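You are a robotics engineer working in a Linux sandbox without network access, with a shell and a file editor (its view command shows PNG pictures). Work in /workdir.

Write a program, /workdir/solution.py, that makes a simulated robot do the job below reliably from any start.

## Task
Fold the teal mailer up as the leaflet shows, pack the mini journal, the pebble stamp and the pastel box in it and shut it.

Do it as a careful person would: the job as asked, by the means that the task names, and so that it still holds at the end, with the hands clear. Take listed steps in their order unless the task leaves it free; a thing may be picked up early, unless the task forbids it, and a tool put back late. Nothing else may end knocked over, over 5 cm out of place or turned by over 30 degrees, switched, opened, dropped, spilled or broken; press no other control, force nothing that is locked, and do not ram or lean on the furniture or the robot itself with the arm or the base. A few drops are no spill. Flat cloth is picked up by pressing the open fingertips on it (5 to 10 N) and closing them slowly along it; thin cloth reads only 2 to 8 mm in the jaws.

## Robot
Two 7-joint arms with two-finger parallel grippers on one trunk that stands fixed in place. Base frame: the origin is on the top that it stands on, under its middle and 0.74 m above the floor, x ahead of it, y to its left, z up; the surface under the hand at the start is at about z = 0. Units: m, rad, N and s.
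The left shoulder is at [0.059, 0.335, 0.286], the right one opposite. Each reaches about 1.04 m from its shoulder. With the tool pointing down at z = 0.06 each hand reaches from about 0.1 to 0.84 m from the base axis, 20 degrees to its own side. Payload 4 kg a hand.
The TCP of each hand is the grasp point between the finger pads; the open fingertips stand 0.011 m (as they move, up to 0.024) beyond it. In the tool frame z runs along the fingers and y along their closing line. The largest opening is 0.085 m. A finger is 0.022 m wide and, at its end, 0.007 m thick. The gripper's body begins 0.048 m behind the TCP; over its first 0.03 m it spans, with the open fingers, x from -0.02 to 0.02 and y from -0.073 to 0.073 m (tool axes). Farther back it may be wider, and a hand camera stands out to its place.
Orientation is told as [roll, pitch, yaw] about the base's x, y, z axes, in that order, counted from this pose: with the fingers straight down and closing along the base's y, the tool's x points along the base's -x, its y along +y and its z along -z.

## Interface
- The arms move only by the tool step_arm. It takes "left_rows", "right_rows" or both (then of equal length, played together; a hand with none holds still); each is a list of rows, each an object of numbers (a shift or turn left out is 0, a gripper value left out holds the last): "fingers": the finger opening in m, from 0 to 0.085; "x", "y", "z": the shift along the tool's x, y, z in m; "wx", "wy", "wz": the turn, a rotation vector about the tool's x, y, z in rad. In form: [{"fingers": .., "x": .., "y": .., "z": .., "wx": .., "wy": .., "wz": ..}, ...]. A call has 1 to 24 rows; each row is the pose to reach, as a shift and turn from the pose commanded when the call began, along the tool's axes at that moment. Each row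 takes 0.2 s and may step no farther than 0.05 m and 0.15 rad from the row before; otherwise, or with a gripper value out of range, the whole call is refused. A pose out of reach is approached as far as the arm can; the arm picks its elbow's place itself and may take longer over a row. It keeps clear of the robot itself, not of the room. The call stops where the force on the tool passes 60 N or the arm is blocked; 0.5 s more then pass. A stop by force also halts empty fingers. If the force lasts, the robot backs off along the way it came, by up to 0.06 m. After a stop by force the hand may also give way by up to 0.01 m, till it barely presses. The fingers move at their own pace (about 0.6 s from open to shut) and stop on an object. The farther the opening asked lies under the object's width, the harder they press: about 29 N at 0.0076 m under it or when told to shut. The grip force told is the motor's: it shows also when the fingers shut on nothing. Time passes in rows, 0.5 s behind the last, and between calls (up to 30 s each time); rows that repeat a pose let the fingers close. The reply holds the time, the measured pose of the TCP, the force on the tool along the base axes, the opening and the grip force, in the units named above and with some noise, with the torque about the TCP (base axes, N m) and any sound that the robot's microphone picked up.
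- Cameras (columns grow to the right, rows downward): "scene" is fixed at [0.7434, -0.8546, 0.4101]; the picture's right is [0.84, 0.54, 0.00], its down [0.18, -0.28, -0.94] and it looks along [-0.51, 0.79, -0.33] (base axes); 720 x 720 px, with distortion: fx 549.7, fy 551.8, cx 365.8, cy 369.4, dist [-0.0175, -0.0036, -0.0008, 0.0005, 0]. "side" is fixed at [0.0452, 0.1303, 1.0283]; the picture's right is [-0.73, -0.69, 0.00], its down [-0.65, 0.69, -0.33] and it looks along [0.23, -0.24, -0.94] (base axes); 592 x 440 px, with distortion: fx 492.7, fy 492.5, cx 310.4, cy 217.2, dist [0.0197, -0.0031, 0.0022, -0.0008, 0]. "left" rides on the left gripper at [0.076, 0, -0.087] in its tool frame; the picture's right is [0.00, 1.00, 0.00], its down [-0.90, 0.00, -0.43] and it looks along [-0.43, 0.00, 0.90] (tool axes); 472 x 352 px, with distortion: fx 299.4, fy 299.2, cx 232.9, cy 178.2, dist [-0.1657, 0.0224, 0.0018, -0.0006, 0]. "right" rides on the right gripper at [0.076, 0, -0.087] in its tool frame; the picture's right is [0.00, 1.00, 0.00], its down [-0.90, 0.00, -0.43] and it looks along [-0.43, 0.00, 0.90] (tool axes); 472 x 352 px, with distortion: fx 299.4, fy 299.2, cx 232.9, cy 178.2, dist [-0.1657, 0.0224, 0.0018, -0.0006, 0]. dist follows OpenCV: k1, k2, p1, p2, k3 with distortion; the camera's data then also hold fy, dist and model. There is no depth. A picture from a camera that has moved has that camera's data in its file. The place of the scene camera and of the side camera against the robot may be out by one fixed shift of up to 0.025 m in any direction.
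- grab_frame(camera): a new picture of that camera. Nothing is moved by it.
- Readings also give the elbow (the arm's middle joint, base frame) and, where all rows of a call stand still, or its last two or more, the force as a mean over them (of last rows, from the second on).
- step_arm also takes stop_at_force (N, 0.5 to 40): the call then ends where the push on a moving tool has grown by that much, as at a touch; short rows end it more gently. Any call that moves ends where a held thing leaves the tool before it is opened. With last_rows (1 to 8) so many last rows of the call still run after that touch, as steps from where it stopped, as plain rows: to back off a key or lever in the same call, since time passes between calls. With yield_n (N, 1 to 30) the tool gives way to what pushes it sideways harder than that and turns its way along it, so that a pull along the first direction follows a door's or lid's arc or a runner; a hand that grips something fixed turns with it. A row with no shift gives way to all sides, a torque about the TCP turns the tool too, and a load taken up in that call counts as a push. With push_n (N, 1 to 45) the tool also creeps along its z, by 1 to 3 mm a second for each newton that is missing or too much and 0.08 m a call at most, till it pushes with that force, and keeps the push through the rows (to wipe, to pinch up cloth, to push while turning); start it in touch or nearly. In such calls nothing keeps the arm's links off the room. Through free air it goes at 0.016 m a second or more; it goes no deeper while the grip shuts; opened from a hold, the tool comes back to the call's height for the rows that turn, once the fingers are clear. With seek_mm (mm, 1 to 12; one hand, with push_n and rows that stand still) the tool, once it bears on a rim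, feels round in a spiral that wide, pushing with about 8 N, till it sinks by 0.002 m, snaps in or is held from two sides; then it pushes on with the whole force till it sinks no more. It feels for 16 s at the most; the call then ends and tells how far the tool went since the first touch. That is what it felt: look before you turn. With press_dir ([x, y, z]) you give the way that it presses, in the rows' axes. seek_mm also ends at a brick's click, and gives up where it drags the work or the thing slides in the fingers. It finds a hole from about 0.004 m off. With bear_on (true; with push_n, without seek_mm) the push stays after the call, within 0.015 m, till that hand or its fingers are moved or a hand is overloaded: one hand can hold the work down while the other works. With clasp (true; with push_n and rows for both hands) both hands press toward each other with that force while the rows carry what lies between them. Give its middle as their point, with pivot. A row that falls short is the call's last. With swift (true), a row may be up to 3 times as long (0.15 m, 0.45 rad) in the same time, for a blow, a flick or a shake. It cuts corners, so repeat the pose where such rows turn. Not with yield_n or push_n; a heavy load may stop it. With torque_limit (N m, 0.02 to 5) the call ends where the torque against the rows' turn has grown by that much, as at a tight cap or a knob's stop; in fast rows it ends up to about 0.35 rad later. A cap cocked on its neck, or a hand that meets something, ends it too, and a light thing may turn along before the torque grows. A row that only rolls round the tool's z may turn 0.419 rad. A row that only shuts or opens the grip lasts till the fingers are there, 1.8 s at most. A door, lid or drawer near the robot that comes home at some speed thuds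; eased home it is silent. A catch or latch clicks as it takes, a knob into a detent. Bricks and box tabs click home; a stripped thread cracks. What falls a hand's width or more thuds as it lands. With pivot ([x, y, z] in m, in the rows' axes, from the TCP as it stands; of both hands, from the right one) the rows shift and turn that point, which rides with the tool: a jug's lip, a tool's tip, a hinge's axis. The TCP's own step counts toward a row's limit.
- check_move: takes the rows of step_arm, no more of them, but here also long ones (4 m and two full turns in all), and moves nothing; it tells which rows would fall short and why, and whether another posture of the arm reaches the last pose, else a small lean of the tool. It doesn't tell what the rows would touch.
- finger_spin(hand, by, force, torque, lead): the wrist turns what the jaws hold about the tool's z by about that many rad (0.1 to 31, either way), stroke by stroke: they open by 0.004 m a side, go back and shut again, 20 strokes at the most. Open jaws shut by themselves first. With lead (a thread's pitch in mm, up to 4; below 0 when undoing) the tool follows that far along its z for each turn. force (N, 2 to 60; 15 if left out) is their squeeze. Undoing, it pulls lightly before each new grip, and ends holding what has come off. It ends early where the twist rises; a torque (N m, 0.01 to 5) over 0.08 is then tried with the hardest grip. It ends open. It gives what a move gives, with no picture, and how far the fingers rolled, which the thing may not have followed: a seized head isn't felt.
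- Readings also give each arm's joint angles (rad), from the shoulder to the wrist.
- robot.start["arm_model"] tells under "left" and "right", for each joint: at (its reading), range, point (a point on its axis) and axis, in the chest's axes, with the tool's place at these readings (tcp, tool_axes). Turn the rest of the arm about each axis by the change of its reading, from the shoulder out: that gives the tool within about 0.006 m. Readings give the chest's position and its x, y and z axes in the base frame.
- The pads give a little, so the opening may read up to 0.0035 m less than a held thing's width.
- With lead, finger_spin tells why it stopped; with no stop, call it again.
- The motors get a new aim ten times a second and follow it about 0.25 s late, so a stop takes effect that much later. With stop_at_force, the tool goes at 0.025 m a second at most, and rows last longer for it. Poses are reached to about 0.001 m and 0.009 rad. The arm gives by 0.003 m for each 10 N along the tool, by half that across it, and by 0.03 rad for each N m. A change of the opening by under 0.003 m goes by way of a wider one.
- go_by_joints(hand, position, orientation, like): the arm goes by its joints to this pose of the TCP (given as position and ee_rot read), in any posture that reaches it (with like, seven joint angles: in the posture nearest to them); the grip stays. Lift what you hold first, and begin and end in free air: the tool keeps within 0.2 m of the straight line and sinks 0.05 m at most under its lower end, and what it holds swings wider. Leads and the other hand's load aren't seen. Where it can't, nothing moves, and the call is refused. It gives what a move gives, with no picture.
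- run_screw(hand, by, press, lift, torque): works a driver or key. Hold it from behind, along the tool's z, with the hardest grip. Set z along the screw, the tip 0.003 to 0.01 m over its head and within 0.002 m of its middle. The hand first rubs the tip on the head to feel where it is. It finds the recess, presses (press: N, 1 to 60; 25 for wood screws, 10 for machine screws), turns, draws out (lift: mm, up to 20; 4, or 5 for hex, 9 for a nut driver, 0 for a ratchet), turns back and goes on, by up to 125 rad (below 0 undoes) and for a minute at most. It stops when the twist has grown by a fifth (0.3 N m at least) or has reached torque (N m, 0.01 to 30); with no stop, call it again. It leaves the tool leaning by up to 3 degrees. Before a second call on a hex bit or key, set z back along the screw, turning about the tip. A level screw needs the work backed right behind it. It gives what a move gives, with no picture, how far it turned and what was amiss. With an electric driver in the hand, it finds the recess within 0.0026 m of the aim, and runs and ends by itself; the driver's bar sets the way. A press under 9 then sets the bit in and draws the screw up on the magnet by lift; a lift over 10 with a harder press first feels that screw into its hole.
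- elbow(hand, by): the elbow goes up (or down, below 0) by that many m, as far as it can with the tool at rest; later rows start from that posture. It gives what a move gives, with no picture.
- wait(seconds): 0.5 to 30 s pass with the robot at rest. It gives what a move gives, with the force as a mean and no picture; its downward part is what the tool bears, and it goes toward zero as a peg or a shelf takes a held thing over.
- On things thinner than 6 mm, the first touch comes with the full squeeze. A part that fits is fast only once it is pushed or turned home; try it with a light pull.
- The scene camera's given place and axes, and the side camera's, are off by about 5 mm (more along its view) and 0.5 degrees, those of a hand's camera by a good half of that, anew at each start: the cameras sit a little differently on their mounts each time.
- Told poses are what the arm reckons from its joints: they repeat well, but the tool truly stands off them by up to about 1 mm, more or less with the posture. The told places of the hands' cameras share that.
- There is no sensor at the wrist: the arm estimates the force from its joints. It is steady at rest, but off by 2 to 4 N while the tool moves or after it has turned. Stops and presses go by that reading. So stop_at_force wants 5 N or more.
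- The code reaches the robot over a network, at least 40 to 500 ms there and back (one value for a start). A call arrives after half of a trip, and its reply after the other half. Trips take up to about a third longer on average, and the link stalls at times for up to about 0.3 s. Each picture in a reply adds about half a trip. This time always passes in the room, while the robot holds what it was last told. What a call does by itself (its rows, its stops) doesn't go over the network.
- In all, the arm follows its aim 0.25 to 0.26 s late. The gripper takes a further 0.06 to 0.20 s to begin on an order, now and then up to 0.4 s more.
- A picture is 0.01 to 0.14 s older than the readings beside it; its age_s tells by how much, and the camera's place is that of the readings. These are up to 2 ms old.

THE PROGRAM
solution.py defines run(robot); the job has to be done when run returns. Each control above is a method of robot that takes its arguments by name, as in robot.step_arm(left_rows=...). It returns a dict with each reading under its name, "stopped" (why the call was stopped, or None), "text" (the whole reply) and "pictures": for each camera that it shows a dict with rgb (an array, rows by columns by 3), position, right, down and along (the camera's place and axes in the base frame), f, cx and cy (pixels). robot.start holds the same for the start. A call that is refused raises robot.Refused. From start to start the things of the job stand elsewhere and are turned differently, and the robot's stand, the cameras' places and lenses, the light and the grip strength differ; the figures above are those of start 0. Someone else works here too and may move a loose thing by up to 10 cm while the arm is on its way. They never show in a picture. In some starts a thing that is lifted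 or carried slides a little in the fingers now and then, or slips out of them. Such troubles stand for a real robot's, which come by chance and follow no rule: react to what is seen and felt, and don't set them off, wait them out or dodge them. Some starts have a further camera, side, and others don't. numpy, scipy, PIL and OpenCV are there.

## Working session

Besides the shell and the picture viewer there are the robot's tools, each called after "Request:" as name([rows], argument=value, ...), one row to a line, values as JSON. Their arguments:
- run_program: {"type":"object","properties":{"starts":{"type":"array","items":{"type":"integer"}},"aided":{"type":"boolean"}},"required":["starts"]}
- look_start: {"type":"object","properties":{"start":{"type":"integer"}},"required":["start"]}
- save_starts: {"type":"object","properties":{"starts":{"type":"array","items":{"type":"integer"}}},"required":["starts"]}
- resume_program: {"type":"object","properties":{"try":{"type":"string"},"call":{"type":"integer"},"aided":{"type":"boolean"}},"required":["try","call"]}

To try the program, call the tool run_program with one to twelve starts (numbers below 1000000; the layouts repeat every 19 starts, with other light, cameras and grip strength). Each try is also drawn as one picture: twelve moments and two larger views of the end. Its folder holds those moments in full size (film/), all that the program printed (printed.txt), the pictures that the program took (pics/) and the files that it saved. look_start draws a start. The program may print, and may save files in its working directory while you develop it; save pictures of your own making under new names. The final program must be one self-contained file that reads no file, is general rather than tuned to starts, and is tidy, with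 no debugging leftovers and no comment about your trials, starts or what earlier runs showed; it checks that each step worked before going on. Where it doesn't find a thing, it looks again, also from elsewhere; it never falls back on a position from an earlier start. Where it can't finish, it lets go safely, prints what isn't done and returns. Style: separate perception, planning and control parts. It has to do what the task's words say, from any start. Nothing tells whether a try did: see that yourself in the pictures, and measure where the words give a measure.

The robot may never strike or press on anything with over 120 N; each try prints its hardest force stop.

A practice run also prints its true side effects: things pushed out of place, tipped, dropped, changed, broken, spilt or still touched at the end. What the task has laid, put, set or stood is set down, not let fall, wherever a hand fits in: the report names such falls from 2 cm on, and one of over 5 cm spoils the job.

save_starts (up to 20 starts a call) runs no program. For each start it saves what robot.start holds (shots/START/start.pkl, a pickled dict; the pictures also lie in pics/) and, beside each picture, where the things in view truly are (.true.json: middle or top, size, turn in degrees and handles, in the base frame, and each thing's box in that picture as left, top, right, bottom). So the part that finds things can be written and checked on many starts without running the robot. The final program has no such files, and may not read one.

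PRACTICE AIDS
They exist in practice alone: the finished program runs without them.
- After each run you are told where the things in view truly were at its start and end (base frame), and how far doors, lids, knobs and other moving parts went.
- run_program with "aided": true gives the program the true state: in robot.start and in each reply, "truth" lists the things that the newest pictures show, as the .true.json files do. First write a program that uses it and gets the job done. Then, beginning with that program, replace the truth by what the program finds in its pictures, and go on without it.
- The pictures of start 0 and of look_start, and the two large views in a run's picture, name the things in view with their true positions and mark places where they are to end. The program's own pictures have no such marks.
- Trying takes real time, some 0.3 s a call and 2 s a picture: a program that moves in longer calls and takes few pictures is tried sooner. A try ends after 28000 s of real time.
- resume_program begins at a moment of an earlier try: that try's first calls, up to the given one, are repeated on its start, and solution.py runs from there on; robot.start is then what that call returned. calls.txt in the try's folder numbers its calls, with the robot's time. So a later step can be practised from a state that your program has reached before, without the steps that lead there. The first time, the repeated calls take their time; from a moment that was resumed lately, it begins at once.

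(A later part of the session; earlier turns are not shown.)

```bash
cd /workdir && cat src/d_strokes.py
```

```text
# ======================================================================
# Planning: the strokes, in the mailer frame
# ======================================================================

HOLD_DEPTH = 19.0
CREASE_DWELL = 9.0
SLOW = 8.0


@dataclass
class Key:
    """A pose on a stroke. `pace` is the length of the rows that lead to it."""
    tcp: np.ndarray
    tool: np.ndarray
    opening: float = 0.0
    pace: float = 0.03
    dwell: float = 0.0
    mark: str = None

    def placed(self, place):
        origin, axes = frame_of(place)
        return replace(self, tcp=origin + axes @ self.tcp, tool=axes @ self.tool)


@dataclass
class Step:
    """One fold: ways to hold the card down, ways to make the stroke, and the angles it leaves."""
    name: str
    holds: list
    strokes: list
    leaves: dict


def key(point, tool, opening=0.0, contact=(0, 0), pace=30.0, **more):
    """The pose that puts a place on the fingertips (`contact`, along the tool's x and y) at a point."""
    tcp = np.asarray(point, float) - tool @ [*contact, fingertip_lead(opening)]
    return Key(tcp * MM, tool, opening * MM, pace * MM, **more)


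def variants(stroke, *fixed, **choices):
    return [stroke(*fixed, **dict(zip(choices, values))) for values in itertools.product(*choices.values())]


def lower_side(axis):
    return -np.sign(round(axis[2], 3))


def hold(spot, toward, tilt, flip, height=CARD, depth=HOLD_DEPTH):
    """Press the shut fingers on the card. They lean only along their stiff direction."""
    tool = lean(heading(toward), tilt) @ upright(heading(toward) * flip)
    contact = (FINGER_HALF_WIDTH * lower_side(tool[:, 0]), 0)
    point = np.append(spot, height)
    return [key(point - 90 * tool[:, 2], tool, 0, contact), key(point + 4 * Z, tool, 0, contact),
            key(point - depth * Z, tool, 0, contact, SLOW)]


def pinch(point, tool):
    """Come down over an upright panel and shut the fingers on it."""
    point = np.asarray(point, float)
    return [key(point - 70 * tool[:, 2], tool, 60), key(point, tool, 60), key(point, tool, 0, dwell=0.8)]


def take_handle(crease, outward, along, sway, flip):
    """Pinch a panel that stands half up or upright on a crease across X, to slide the mailer by it."""
    def at(out, z, opening, **more):
        return key([crease + out * outward, along, z], lean(Y, sway) @ upright(Y * flip), opening, **more)

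    return [at(13, 95, 80), at(13, 30, 80), at(2, 30, 25, pace=5), at(0, 30, 0, dwell=0.8)]


def handles(folds):
    panels = (("front wall", HALF_DEPTH, 1), ("tuck flap", -HALF_DEPTH - WALL - LID, -1))
    raised = [(crease, outward) for name, crease, outward in panels if folds.get(name, 0) > 35]
    return variants(take_handle, *raised[0], along=(40, -40), sway=(0, -20, 20), flip=(1, -1)) if raised else []


def pinch_side_wall(side, tilt):
    return pinch([22, (SIDE_CREASE - WALL_TOP / 2) * side, 38], lean(X, tilt) @ upright(X))


class Edge:
    """Poses of the side of the shut fingers against a panel whose crease lies `crease` mm out."""

    def __init__(self, outward, crease, along, sway, flip):
        self.outward, self.crease, self.along, self.sway, self.flip = outward, crease, along, sway, flip

    def at(self, out, z, tilt=0.0, **more):
        across = np.cross(Z, self.outward)
        tool = lean(self.outward, tilt) @ lean(across, self.sway) @ upright(self.outward * self.flip)
        contact = (-FINGER_HALF_WIDTH * self.flip, FINGER_THICKNESS * lower_side(tool[:, 1]))
        return key(self.outward * (self.crease + out) + across * self.along + Z * z, tool, 0, contact, **more)

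    def bend(self, radius, angle, tilt=0.0, **more):
        out, z = polar(radius, angle) + polar(CARD / 2, angle - 90)
        return self.at(out, CARD / 2 + z, tilt, **more)

    def prise(self, length, bite=13.0):
        """Push against the edge of a flat panel and lift it by friction."""
        keys = [self.at(length + 7, 40), self.at(length + 7, 4), self.at(length + 6, -1.5, pace=SLOW),
                self.at(length - bite, -3.2, pace=SLOW, mark="in")]
        for angle in np.linspace(0, 55, 9)[1:]:
            out, z = polar(length - bite, angle) + polar(CARD, angle - 90)
            keys.append(self.at(out, CARD / 2 + z))
        keys[-1].mark = "lift"
        return keys

    def overbend(self, depth, tilt):
        """Bend a raised wall nearly flat, pressing down to a height of `depth`, and let the crease set."""
        return ([self.bend(52, angle, tilt) for angle in (85, 100, 115, 128, 140)]
                + [self.at(-44, (depth + 30) / 2, tilt, pace=SLOW, mark="half"), self.at(-45, depth, tilt, pace=SLOW, dwell=CREASE_DWELL, mark="over")]
                + [self.bend(53, angle, tilt) for angle in (145, 125, 100)])


def prise_flap(outward, crease, length, along, sway, flip):
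    """Lift a flat panel and bend it enough to stay half up."""
    edge = Edge(outward, crease, along, sway, flip)
    return (edge.prise(length) + [edge.bend(length - 11, angle) for angle in (68, 85, 100)]
            + [edge.bend(length - 11, 110, dwell=1), edge.at(10, length - 4), edge.at(length, length),
               edge.at(length, 85)])


def crease_front_wall(along, sway, tilt, flip):
    edge = Edge(X, HALF_DEPTH, along, sway, flip)
    way_in = [edge.at(65, 90, tilt), edge.at(62, 30, tilt), edge.at(22, 42, tilt)]
    return way_in + edge.overbend(12, tilt) + [edge.at(25, 52, tilt), edge.at(50, 90, tilt)]


def raise_back_wall(along, sway, flip):
    """Pinch the tuck flap and pull the lid and the back wall up by it."""
    def at(out, z, opening=0, tilt=0, **more):
        tool = lean(X, tilt) @ lean(Y, sway) @ upright(Y * flip)
        return key([-HALF_DEPTH - out, along, z], tool, opening, **more)

    def arc(angle, opening=0, tilt=0, stretch=0, up=28.5, **more):
        out, z = polar(WALL + LID + stretch, angle) + polar(up, 90 + tilt)
        return at(out, z + CARD / 2, opening, tilt, **more)

    return ([at(186, 75, 80), at(186, 30, 80), at(175, 30, 25, pace=5), arc(0, dwell=0.6, mark="pinch")]
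            + [arc(angle, stretch=min(5, angle / 10)) for angle in np.arange(12.5, 100, 12.5)]
            + [arc(100, stretch=5, dwell=5, mark="up"), arc(85, stretch=2), arc(70), arc(55, tilt=10),
               arc(40, tilt=25, mark="re"), arc(45, 60, dwell=0.5), arc(45, 60, up=80)])


def crease_back_wall(along, sway, tilt):
    """Push the lid upright from behind and overbend the back wall; the holding hand bends the lid back."""
    edge = Edge(-X, HALF_DEPTH, along, sway, 1)
    return ([edge.at(190, 110), edge.at(185, 14), edge.at(110, 14, tilt / 2), edge.at(45, 28, tilt), edge.at(23, 45, tilt)]
            + edge.overbend(2, tilt) + [edge.at(23, 40, tilt), edge.at(63, 20, tilt), edge.at(175, 20), edge.at(200, 100)])


def fold_ear(end, side):
    """Sweep an ear inwards from far out, since overbending its wall has splayed it.

    At a back ear the hand also has to lean clear of the lid's wing.
    """
    wide, sway = (25, 0) if end > 0 else (42, 7)

    def at(x, y, z, tilt, sway=0, **more):
        return key([x * end, y * side, z], lean(X, sway) @ lean(Y * side, tilt) @ upright(X), **more)

    def bend(angle, radius=38, tilt=25, sway=sway, **more):
        normal = polar(1, angle)
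        standoff = CARD / 2 + np.abs(normal) @ [FINGER_HALF_WIDTH, FINGER_THICKNESS + 1]
        x, y = [HALF_DEPTH + CARD / 2, EAR_CREASE] + polar(radius, angle + 90) + standoff * normal
        return at(x, y, 13, tilt, sway, **more)

    return [at(122, 195, 75, wide), at(122, 130, 13, wide), at(92, 134, 13, wide), bend(0, 44, wide, 0, mark="b"),
            bend(30, 44, wide, 0), bend(60, 38, (wide + 25) / 2), bend(90), bend(120), bend(138),
            bend(156, dwell=CREASE_DWELL, mark="over"), bend(120), at(24, 110, 13, 25, sway), at(24, 135, 13, 25, sway),
            at(20, 160, 70, 25)]


def prise_inner_wall(side, along, sway):
    edge = Edge(Y * side, SIDE_CREASE + WALL + WALL_TOP / 2, -along * side, sway, 1)
    return (edge.prise(INNER_WALL + WALL_TOP / 2, bite=11) + [edge.bend(52, 68, 5), edge.bend(52, 88, 15)]
            + [edge.bend(52, 106, 25, dwell=4, mark="over"), edge.at(13, 58, 20), edge.at(60, 56, 10), edge.at(60, 85, 10)])


def raise_outer_wall(side, sway):
    """Pinch the inner wall and pull the outer wall up by it."""
    tool = lean(X, sway) @ upright(X)

    def at(y, z, opening, **more):
        return key([0, y * side, z], tool, opening, **more)

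    def arc(angle, opening=0, **more):
        out, z = polar(WALL, angle) + polar(WALL_TOP, (angle + 90) / 2)
        return at(SIDE_CREASE + out, z + 29.5, opening, **more)

    return ([at(184, 80, 80), at(184, 26, 80), at(168, 34, 25, pace=5), arc(0, dwell=0.6, mark="pinch")]
            + [arc(angle) for angle in range(15, 90, 15)]
            + [arc(93, dwell=4, mark="up"), arc(75), arc(60), arc(60, 50), at(135, 135, 50)])


def iron_wall_top(side):
    """Lay the inner wall over the ears and press the narrow wall top flat, which would otherwise not bend."""
    edge = Edge(Y * side, SIDE_CREASE, 0, 0, 1)
    return [edge.at(95, 125), edge.at(85, 72), edge.at(45, 80), edge.at(10, 90), edge.at(-14, 88),
            edge.at(-17, 70, pace=SLOW), edge.at(-27, 58, pace=4), edge.at(-28, 48, pace=4, dwell=CREASE_DWELL, mark="iron"), edge.at(-20, 75, pace=SLOW),
            edge.at(10, 95), edge.at(70, 110)]


def roll_inner_wall(side, sway):
    """One finger rolls the inner wall over the ears; then the jaws squeeze the double wall till its tabs click."""
    def at(y, z, tilt, opening, finger, **more):
        tool = lean(Y * side, tilt) @ lean(X, sway) @ upright(X)
        return key([0, y * side, z], tool, opening, (0, finger * np.sign(tool[1, 1] * side) * opening / 2), **more)

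    return [at(195, 90, 30, 50, 1), at(150, 38, 35, 55, 1), at(118, 48, 32, 55, 1), at(98, 52, 28, 50, 1),
            at(98, 50, 12, 44, 1), at(99, 46, 0, 37, 1), at(99, 12, 0, 31, 1, pace=SLOW, dwell=0.4, mark="j"),
            at(99, 14, 0, 20, 1), at(95, 18, 0, 3, 0, pace=1, dwell=1, mark="shut"), at(95, 10, 0, 7, 0, pace=2, dwell=0.6, mark="k"),
            at(95, 6, 0, 10, 0, pace=2, dwell=1, mark="l"), at(95, 6, 0, 14, 0, dwell=0.6, mark="m"),
            at(95, 10, 0, 40, 0, dwell=0.6), at(95, 80, 0, 40, 0), at(93, 80, 0, 0, 0, dwell=0.6, mark="free"), at(93, 70, 0, 0, 0),
            at(93, 50, 0, 0, 0, pace=4, dwell=4, mark="press"), at(93, 70, 0, 0, 0, pace=SLOW), at(100, 110, 0, 0, 0)]


def fold_wing(side, flip):
    """Push the wing forward until the lid stands, then slide the jaws over the lid and the wing."""
    tool = lean(Y * side, 45) @ upright(Y * side * flip)

    def at(back, front, y, z, **more):
        return key([(back + front) / 2, y * side, z], tool, front - back, **more)

    return [at(-140, -140, 195, 125), at(-135, -135, 120, 86), at(-90, -90, 120, 104), at(-52, -52, 118, 116),
            at(-48, -38, 108, 122, mark="c"), at(-90, -38, 102, 124, mark="d"), at(-90, -36, 74, 124, mark="e"), at(-66, -34, 70, 124),
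            at(-60, -33, 56, 124, mark="g"), at(-59, -39, 55, 124, dwell=CREASE_DWELL, mark="over"), at(-66, -22, 66, 124),
            at(-78, -20, 90, 126), at(-78, -20, 140, 160)]


def on_tuck(lid, tuck, along, off=0.0):
    """X and Z of a point `along` the tuck flap and `off` its outside, at the given lid and flap angles."""
    hinge = np.array([-HALF_DEPTH - CARD / 2, WALL + CARD / 2])
    return hinge + polar(LID, 90 - lid) + polar(along, 90 - lid - tuck) + polar(off, 180 - lid - tuck)


def fold_tuck(along, sway, flip):
    """Pinch the tuck flap and fold it forward, which also leans the lid back out of the way."""
    def at(x, z, tilt, opening, **more):
        return key([x, along, z], lean(X, tilt) @ lean(Y, sway) @ upright(Y * flip), opening, **more)

    return ([at(-68, 250, 0, 80), at(-68, 205, 0, 80), at(*on_tuck(-5, 5, 30), 0, 0, pace=5, dwell=0.6, mark="pinch")]
            + [at(*on_tuck(-70 * t, 105 * t, 30), 35 * t, 0) for t in (0.25, 0.5, 0.75)]
            + [at(*on_tuck(-70, 105, 30), 35, 0, dwell=5, mark="over"), at(*on_tuck(-55, 80, 30), 25, 0),
               at(*on_tuck(-38, 58, 30), 20, 0, mark="bent"), at(*on_tuck(-38, 58, 30), 20, 50, dwell=0.4), at(*on_tuck(-38, 58, 80), 20, 50)])


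def shut_lid(along, sway, flip):
    """One finger curls the tuck flap in behind the front wall; the other presses the lid home."""
    def at(x, z, tilt, opening, finger, **more):
        tool = lean(X, tilt) @ lean(Y, sway) @ upright(Y * flip)
        return key([x, along, z], tool, opening, (0, finger * np.sign(tool[0, 1]) * opening / 2), **more)

    curl = ((-35, 58, 0, 0), (-15, 58, 0, 0), (0, 60, 0, 20), (20, 64, 0, 55), (40, 74, 5, 68), (52, 88, 12, 68), (57, 100, 16, 65), (61, 109, 18, 60),
            (66, 109, 20, 58), (71, 107, 20, 58))
    return ([at(-185, 230, 0, 0, 0), at(-175, 160, 0, 0, 0)]
            + [at(*on_tuck(lid, tuck, 36, CARD / 2), tilt, opening, 1, mark=f"L{lid}" if lid > 30 or lid == -15 else None) for lid, tuck, tilt, opening in curl]
            + [at(-3, 76, 10, 70, -1, mark="down"), at(10, 69, 0, 70, -1), at(25, 61, 0, 60, -1, dwell=CREASE_DWELL, mark="press"),
               at(25, 130, 0, 60, -1)])


def folding_steps():
    both, sways = (1, -1), (0, -15, 15)

    def holds(spots, towards, tilts):
        return variants(hold, spot=spots, toward=towards, tilt=tilts, flip=(1,))

    def between_walls(y, towards):
        return [hold([0, y] - polar(11 + 0.9 * tilt, toward), toward, tilt, 1) for toward in towards for tilt in (12, 25)]

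    beside = [hold((-25, 150 * s), toward * s, tilt, 1) for s in SIDES for toward in (60, 90) for tilt in (10, 25)]
    steps = [
        Step("prise the front wall", holds([(-25, -55), (-25, 55)], (90, 135, 180, 225, 270), (15, 30)),
             variants(prise_flap, X, HALF_DEPTH, WALL, along=(35, -35), sway=sways, flip=both), {"front wall": 52}),
        Step("prise the tuck flap", holds([(-140, -45), (-140, 45)], (-90, -45, 0, 45, 90), (15, 30)),
             variants(prise_flap, -X, HALF_DEPTH + WALL + LID, TUCK, along=(30, -30), sway=sways, flip=both),
             {"tuck flap": 52}),
        Step("raise the back wall", holds([(20, -60), (20, 60)], (-90, -45, 0, 45, 90), (18,)),
             variants(raise_back_wall, along=(30, -30), sway=sways, flip=both), {"back wall": 44, "tuck flap": 24}),
        Step("crease the back wall", holds([(24, -55), (24, 55)], (0,), (22,)),
             variants(crease_back_wall, along=(45, -45), sway=sways, tilt=(20,)),
             {"back wall": 90, "lid": -34, "tuck flap": 17, "left back ear": -44, "right back ear": -44}),
        Step("crease the front wall", beside,
             variants(crease_front_wall, along=(35, -35), sway=sways, tilt=(0, 15), flip=both),
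             {"front wall": 93, "left front ear": -36, "right front ear": -36}),
    ]
    floor = {s: between_walls(-55 * s, (-90 * s, -45 * s, 0)) for s in SIDES}
    for s, side in SIDES.items():
        for e, end in ((1, "front"), (-1, "back")):
            steps.append(Step(f"fold the {side} {end} ear", floor[s], [fold_ear(e, s)], {f"{side} {end} ear": 88}))
    for s, side in reversed(SIDES.items()):
        steps += [
            Step(f"prise the {side} inner wall", holds([(10, 128 * s)], towards=(-90 * s,), tilts=(14,)),
                 variants(prise_inner_wall, s, along=(0,), sway=sways), {f"{side} inner wall": 55}),
            Step(f"raise the {side} outer wall", floor[s], variants(raise_outer_wall, s, sway=(0, 12)),
                 {f"{side} outer wall": 50, f"{side} inner wall": 28}),
            Step(f"iron the {side} wall top", floor[s], [iron_wall_top(s)], {f"{side} wall top": 50}),
            Step(f"roll the {side} inner wall", floor[s], variants(roll_inner_wall, s, sway=(0, 12)),
                 {f"{side} outer wall": 90, f"{side} wall top": 90, f"{side} inner wall": 90}),
        ]
    for s, side in SIDES.items():
        steps.append(Step(f"fold the {side} lid wing", holds([(-5, -14 * s)], towards=(0,), tilts=(0,)),
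                          variants(fold_wing, s, flip=(1,)), {f"{side} lid wing": 92, "lid": -5}))
    steps.append(Step("fold the tuck flap", variants(pinch_side_wall, side=SIDES, tilt=(15,)),
                      variants(fold_tuck, along=(40, -40), sway=sways, flip=both), {"tuck flap": 57, "lid": -32}))
    return steps


def shutting_step():
    holds = [hold((15, 112 * s), 90 * s, 25, 1, WALL - 3, 17) for s in SIDES]
    return Step("shut the lid", holds, variants(shut_lid, along=(0,), sway=(0, -15, 15), flip=(1, -1)), {"lid": 90, "tuck flap": 90})
```

```bash
cd /workdir && cat src/e_planner.py src/f_rig.py src/g_hands.py
```

```text
# ======================================================================
# Planning: which hand, which posture, and where the mailer should lie
# ======================================================================

SWIVELS = np.radians([0.0, -35.0, 35.0])
STAND = [((0, 0, 0), (0, 0, 0.05), 0.048), ((-0.07, 0, 0.085), (0.04, 0, 0.085), 0.04),
         ((0, 0, 0.08), (-0.2, 0, 0.9), 0.03)]
BASE_RADIUS = 0.05
AMPLE = 0.03
ENOUGH = 0.015
JOINT_WEIGHTS = np.array([1, 1, 1, 1, 0.6, 0.6, 0.3])
PLACE_WEIGHTS = np.array([6, 6, 1.5])


def distance_to_rod(points, start, end, radius):
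    start, span = np.float32(start), np.float32(np.subtract(end, start))
    offset = points - start
    return norm(offset - np.clip(offset @ span / (span @ span), 0, 1)[..., None] * span) - radius


def telling_poses(strokes, count=6):
    """The first and the last pose of each stroke and the few that lie farthest apart."""
    marks = np.array([np.r_[k.tcp, k.tcp - 0.3 * k.tool[:, 2]] for k in strokes[0]])
    chosen = [0, len(marks) - 1]
    while len(chosen) < min(count, len(marks)):
        chosen.append(norm(marks[:, None] - marks[chosen]).min(1).argmax())
    keys = [[stroke[i] for i in sorted(chosen)] for stroke in strokes]
    return np.array([[k.tcp for k in row] for row in keys]), np.array([[k.tool for k in row] for row in keys])


def shortest_free_path(nodes, weights, room_at, wanted):
    """A chain of nodes from the first to the second that keeps the wanted room; None if there is none."""
    room = np.minimum(room_at(nodes), wanted)
    useful = np.union1d([0, 1], np.flatnonzero(room >= wanted)[:120])
    nodes, room = nodes[useful], room[useful]
    cost = norm((nodes[:, None] - nodes) * weights) + 0.4
    for _ in range(200):
        previous = dijkstra(cost, indices=1, return_predecessors=True)[1]
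        if previous[0] < 0:
            return None
        path = [0]
        while path[-1] != 1:
            a, b = path[-1], previous[path[-1]]
            between = np.linspace(nodes[a], nodes[b], int(15 * cost[a, b]))
            if room_at(between).min() < min(room[a], room[b]) - 0.004:
                cost[a, b] = cost[b, a] = 0
                break
            path.append(b)
        else:
            return nodes[path[1:]]
    return None


@dataclass
class Move:
    """A stroke given to a hand, with the joint angles to begin it from."""
    hand: str
    keys: list
    joints: np.ndarray


class Planner:
    """Rates strokes by their margin: the least room (m) to any limit or obstacle."""

    def __init__(self, arms, room):
        self.arms, self.room = arms, room

    def clearance(self, hand, balls):
        gaps = self.room.clearance(balls)
        gaps[..., 2:] = np.minimum(gaps[..., 2:], balls[..., 2:, 2] + AMPLE)
        for rod in STAND:
            gaps = np.minimum(gaps, distance_to_rod(balls, *rod))
        for owner, arm in self.arms.items():
            last = -4 if owner == hand else None
            base = distance_to_rod(balls[..., :last, :], arm.shoulder * [1, 1, 0], arm.shoulder, BASE_RADIUS)
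            gaps[..., :last] = np.minimum(gaps[..., :last], base)
        return (gaps - ARM_RADII).min(-1)

    def options(self, hand, strokes, places, keep):
        """The best few (stroke, swivel) at each place: margins, stroke numbers, first joint angles, balls."""
        tcp, tool = telling_poses(strokes)
        origin, axes = frame_of(places)
        tcp = origin[:, None, None, None] + np.einsum("pij,vkj->pvki", axes, tcp)[:, :, None]
        tool = (axes[:, None, None] @ tool)[:, :, None]
        joints, balls, room = self.arms[hand].postures(tcp, tool, SWIVELS[:, None])
        margin = np.minimum(room, self.clearance(hand, balls)).min(-1)
        margin -= np.abs(np.diff(joints, axis=3)).max((3, 4)) > 2.0
        margin = (np.minimum(margin, AMPLE + 0.02 * margin) - 0.003 * np.abs(SWIVELS)).reshape(len(places), -1)
        best = np.argsort(-margin, axis=1, kind="stable")[:, :keep]
        pick = (np.arange(len(places))[:, None], *np.divmod(best, len(SWIVELS)))
        return np.take_along_axis(margin, best, 1), pick[1], joints[pick][:, :, 0], balls[pick]

    def pairings(self, step, places, keep):
        """For each place, the best margin of a step and the moves of the holding and the working hand."""
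        found = [(-1.0, None, None)] * len(places)
        for worker in HANDS:
            works, stroke, work_joints, work_balls = self.options(worker, step.strokes, places, keep)
            hopeful = np.flatnonzero(works[:, 0] > -AMPLE)
            if not len(hopeful):
                continue
            holds, grip, hold_joints, hold_balls = self.options(other(worker), step.holds, places[hopeful], keep)
            for n, p in enumerate(hopeful):
                working = np.swapaxes(work_balls[p], 0, 1)
                gaps = np.min([gap_between_arms(hold_balls[n, :, -1], pose) for pose in working]
                              + [gap_between_arms(hold_balls[n, :, 0], pose) for pose in working[[0, -1]]], axis=0)
                margins = np.minimum(np.minimum(holds[n][:, None], works[p]), gaps)
                h, w = np.unravel_index((margins + 0.05 * (holds[n][:, None] + works[p])).argmax(), margins.shape)
                if margins[h, w] > found[p][0]:
                    found[p] = (margins[h, w], Move(other(worker), step.holds[grip[n, h]], hold_joints[n, h]),
                                Move(worker, step.strokes[stroke[p, w]], work_joints[p, w]))
        return found

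    def card_clearance(self, places, card, may_slide_under):
        """Room round the card at each place. Flat card fits under the robot's feet."""
        points = to_world(places, card).astype(np.float32)
        feet = [(arm.shoulder * [1, 1, 0], arm.shoulder, BASE_RADIUS) for arm in self.arms.values()]
        to_robot = np.min([distance_to_rod(points, *rod) for rod in STAND + feet], axis=0)
        to_robot[..., may_slide_under & (card[:, 2] < 0.005)] = 1
        return np.minimum(to_robot, self.room.clearance(points)).min(-1)

    def standing(self, places, folds):
        """Margin of the mailer itself at each place; its floor has to be on the table."""
        borne = self.room.bears(to_world(places, panel_corners("floor"))).all(-1)
        return np.where(borne, self.card_clearance(places, card_points(folds), True), -1.0)

    def rate(self, step, folds, places, keep=10):
        """As `pairings`, minding also that the panels which the step moves are free."""
        stages = np.array([card_points(folds | {name: (1 - t) * folds.get(name, 0) + t * angle
                                                for name, angle in step.leaves.items()}) for t in (0, 0.5, 1)])
        swept = np.concatenate(stages[:, norm(stages[2] - stages[0]) > 0.004])
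        free = self.card_clearance(places, swept, False) + ENOUGH
        return [(min(margin, room), *moves) for (margin, *moves), room in zip(self.pairings(step, places, keep), free)]

    def good_places(self, steps, folds, place):
        """Places where the first of the steps can be made; those that serve for more steps come first."""
        chance = np.random.default_rng()
        centres, spread, found = place[None], np.array([0.25, 0.25, 0.9]), []
        for count in (300, 80, 40):
            places = centres[chance.integers(len(centres), size=3000)] + chance.normal(0, spread, (3000, 3))
            places = places[self.standing(places, folds) > ENOUGH][:count]
            served, margin = np.zeros(len(places)), np.full(len(places), AMPLE)
            alive, state = np.arange(len(places)), dict(folds)
            for step in steps:
                if not len(alive):
                    break
                margins = np.array([found[0] for found in self.rate(step, state, places[alive])])
                alive, margins = alive[margins > ENOUGH], margins[margins > ENOUGH]
                served[alive] += 1
                margin[alive] = np.minimum(margin[alive], margins)
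                state |= step.leaves
            scores = served + 60 * margin - 0.5 * norm((places - place) * PLACE_WEIGHTS)
            found = sorted(found + list(zip(scores[served > 0], places[served > 0])), key=lambda pair: -pair[0])
            if found:
                centres, spread = np.array([at for _, at in found[:6]]), np.array([0.04, 0.04, 0.15])
        return [at for _, at in found]

    def slide(self, folds, place, goal):
        """A grip on the mailer and the places by way of which it is slid to a goal; None if there is no way."""
        chance = np.random.default_rng()
        between = place + chance.random((600, 1)) * (goal - place) + chance.normal(0, [0.08, 0.08, 0.35], (600, 3))
        nodes = np.vstack([place, goal, between[self.standing(between, folds) > 0]])

        def reach(hand, grip, places):
            origin, axes = frame_of(places)
            joints, balls, room = self.arms[hand].postures(origin + axes @ grip.tcp, axes @ grip.tool, np.zeros(1))
            return np.minimum(room, self.clearance(hand, balls)), joints

        ways = [(min(reach(hand, k, nodes[:2])[0].min() for k in keys), hand, keys)
                for keys in handles(folds) for hand in HANDS]
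        for margin, hand, keys in sorted(ways, key=lambda way: -min(way[0], AMPLE) + 0.1 * way[2][0].tool[2, 2])[:4]:
            def room_at(places):
                return np.minimum(reach(hand, keys[-1], places)[0], self.standing(places, folds))

            path = shortest_free_path(nodes, PLACE_WEIGHTS, room_at, ENOUGH) if margin > 0.005 else None
            if path is not None:
                return Move(hand, keys, reach(hand, keys[0], nodes[:1])[1][0]), path
        return None

    def gap(self, postures):
        return gap_between_arms(*(self.arms[hand].balls(postures[hand])[None] for hand in HANDS))[0, 0]

    def route(self, hand, start, goal, other_joints, card):
        """Postures that lead a hand from `start` to `goal` in straight joint moves; None if there is no way."""
        arm = self.arms[hand]
        neighbour = self.arms[other(hand)].balls(other_joints)[None]
        tree = cKDTree(card)

        def room_at(postures):
            balls = arm.balls(postures)
            to_card = (tree.query(balls, distance_upper_bound=0.12)[0] - ARM_RADII).min(-1)
            above_table = balls[:, 0, 2] - 0.035
            return np.min([self.clearance(hand, balls), gap_between_arms(balls, neighbour)[:, 0] - 0.01,
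                           to_card, above_table], axis=0)

        if norm(goal - start) < 0.05:
            return []
        nodes = [start, goal]
        for joints in (start, goal):
            tcp, tool = arm.forward(joints)[:2]
            for rise in (0.05, 0.1, 0.17, 0.25):
                joints = arm.track(joints, tcp + rise * Z, tool)
                if joints is None:
                    break
                nodes.append(joints)
        chance = np.random.default_rng(0)
        ends = np.array(nodes)[chance.integers(len(nodes), size=(2, 400))]
        spread = ends[0] + chance.random((400, 1)) * (ends[1] - ends[0]) + chance.normal(0, 0.3, (400, 7))
        nodes = np.vstack([nodes, np.clip(spread, arm.low + 0.1, arm.high - 0.1)])
        for wanted in (AMPLE, AMPLE / 3):
            path = shortest_free_path(nodes, JOINT_WEIGHTS, room_at, wanted)
            if path is not None:
                return path
        return None
# ======================================================================
# Control: the robot's calls
# ======================================================================

ROW_TIME = 0.2
ROW_TURN = 0.14
ROWS_PER_CALL = 24
OPENING_STEP = 0.0034


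class Rig:
    """Turns keys into calls and keeps the newest readings."""

    def __init__(self, robot):
        self.robot, self.reading, self.heard = robot, robot.start, ""
        chest = np.array(robot.start["chest position"])
        self.arms = {hand: Arm(robot.start["arm_model"][hand], chest) for hand in HANDS}
        self.aim = {hand: Key(*self.pose(hand), self.opening(hand)) for hand in HANDS}

    def pose(self, hand):
        turn = Rotation.from_euler("xyz", self.reading[f"{hand}_ee_rot"]).as_matrix()
        return np.array(self.reading[f"{hand}_position"]), turn @ TOOL_AT_REST

    def joints(self, hand):
        return np.array(self.reading[f"{hand}_joint angles"])

    def opening(self, hand):
        return self.reading[f"{hand}_gripper_width"]

    def give(self, hand):
        """How far a hand has been pushed off its aim."""
        return self.pose(hand)[0] - self.aim[hand].tcp

    def picture(self, camera):
        return self.robot.grab_frame(camera=camera)["pictures"][camera]

    def note(self, reply):
        self.reading = reply
        self.heard += reply["text"]
        return reply

    def take_aim_from_reading(self, hand):
        self.aim[hand] = Key(*self.pose(hand), self.aim[hand].opening)

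    def play(self, hand, keys, **options):
        """Go through keys in straight lines. Returns whether a touch ended the move early."""
        rows, last = [], self.aim[hand]
        for goal in keys:
            turn = turn_between(last.tool, goal.tool)
            count = int(np.ceil(max(norm(goal.tcp - last.tcp) / goal.pace, norm(turn) / ROW_TURN,
                                    abs(goal.opening - last.opening) / 0.03, 0.5)))
            rows += [Key(last.tcp + (goal.tcp - last.tcp) * t, last.tool @ rotation(turn * t),
                         last.opening + (goal.opening - last.opening) * t) for t in np.arange(1, count + 1) / count]
            last = goal
            if goal.dwell < 1.5:
                rows += [goal] * round(goal.dwell / ROW_TIME)
                continue
            if self.send(hand, rows, options):
                return True
            self.note(self.robot.wait(seconds=goal.dwell - 1))
            rows = []
        return self.send(hand, rows, options)

    def send(self, hand, rows, options):
        while rows:
            start, batch = self.aim[hand], rows[:ROWS_PER_CALL]
            reply = self.note(self.robot.step_arm(**{f"{hand}_rows": [self.row(start, k) for k in batch]}, **options))
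            self.aim[hand], done = batch[-1], len(batch)
            if reply["stopped"] or "out of reach" in reply["text"]:
                number = re.search(r"row (\d+)", reply["stopped"] or reply["text"])
                done = int(number[1]) if number else done
                self.aim[hand] = Key(*self.pose(hand), batch[done - 1].opening)
                if "left the tool" in (reply["stopped"] or ""):
                    rows = [replace(self.aim[hand])] + rows[done - 1:]
                    return self.play(hand, [replace(k, pace=0.045, dwell=0) for k in rows], **options)
                if reply["stopped"] and "stop_at_force" in options:
                    return True
                raise Setback(f"the {hand} hand: {reply['stopped'] or 'out of reach'}")
            rows = rows[done:]
        return False

    @staticmethod
    def row(start, goal):
        change = np.r_[start.tool.T @ (goal.tcp - start.tcp), turn_between(start.tool, goal.tool)]
        fingers = min(round(goal.opening / OPENING_STEP) * OPENING_STEP, WIDE_OPEN * MM)
        return dict(zip(("x", "y", "z", "wx", "wy", "wz"), change.tolist()), fingers=fingers)

    def swing(self, hand, joints):
        """A straight move of the joints."""
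        tcp, tool = self.arms[hand].forward(joints)[:2]
        orientation = Rotation.from_matrix(tool @ TOOL_AT_REST).as_euler("xyz")
        try:
            self.note(self.robot.go_by_joints(hand=hand, position=tcp.tolist(), orientation=orientation.tolist(),
                                              like=joints.tolist()))
        except self.robot.Refused:
            if norm(joints - self.joints(hand)) < 0.5:
                self.play(hand, [Key(tcp, tool, self.aim[hand].opening)])
            else:
                self.swing(hand, (joints + self.joints(hand)) / 2)
                self.swing(hand, joints)
        self.take_aim_from_reading(hand)
        if self.reading["stopped"]:
            raise Setback(f"the {hand} hand: {self.reading['stopped']}")

# ======================================================================
# Control: moving the two hands past each other
# ======================================================================

class Hands:
    """Brings the hands to the beginnings of their strokes without touching anything."""

    def __init__(self, rig, planner, mailer):
        self.rig, self.planner, self.mailer = rig, planner, mailer
        self.holding = None

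    def let_go(self):
        if self.holding:
            move, self.holding = self.holding, None
            self.rig.play(move.hand, [replace(move.keys[1], pace=SLOW * MM), move.keys[0]])

    def parking_postures(self, hand):
        """Postures in which an arm is drawn in and high above the table."""
        arm = self.rig.arms[hand]
        outward = np.sign(arm.shoulder[1])
        ways = np.array([heading(outward * angle) for angle in (0, 35, 70, -30, 105, -60)])
        joints, balls, room = arm.postures(arm.shoulder * [1, 1, 0] + 0.35 * ways + 0.33 * Z,
                                           np.array([upright(way) for way in ways]), np.zeros(1))
        return joints[np.minimum(room, self.planner.clearance(hand, balls)) > 0.01]

    def bring(self, goals):
        """Move hands to postures, one after the other, parking one where it is in the way."""
        legs = list(goals.items())
        orders = [legs, legs[::-1]][:len(legs)]
        for postures in itertools.zip_longest(*(self.parking_postures(other(hand)) for hand in goals)):
            for hand, joints in zip(goals, postures):
                if joints is not None:
                    orders.append([(other(hand), joints)] + sorted(legs, key=lambda leg: leg[0] != hand))
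        card, now = self.mailer.points(), {hand: self.rig.joints(hand) for hand in HANDS}
        least_gap = min(AMPLE, self.planner.gap(now | goals))
        for order in orders:
            at, moves = dict(now), []
            for hand, goal in order:
                if self.planner.gap(at | {hand: goal}) < least_gap:
                    break
                route = self.planner.route(hand, at[hand], goal, at[other(hand)], card)
                if route is None:
                    break
                at[hand] = goal
                moves += [(hand, joints) for joints in route]
            else:
                for hand, joints in moves:
                    if self.holding and self.holding.hand == hand:
                        self.let_go()
                        return self.bring(goals)
                    self.rig.swing(hand, joints)
                return
        raise Setback("no free way for the hands")
```

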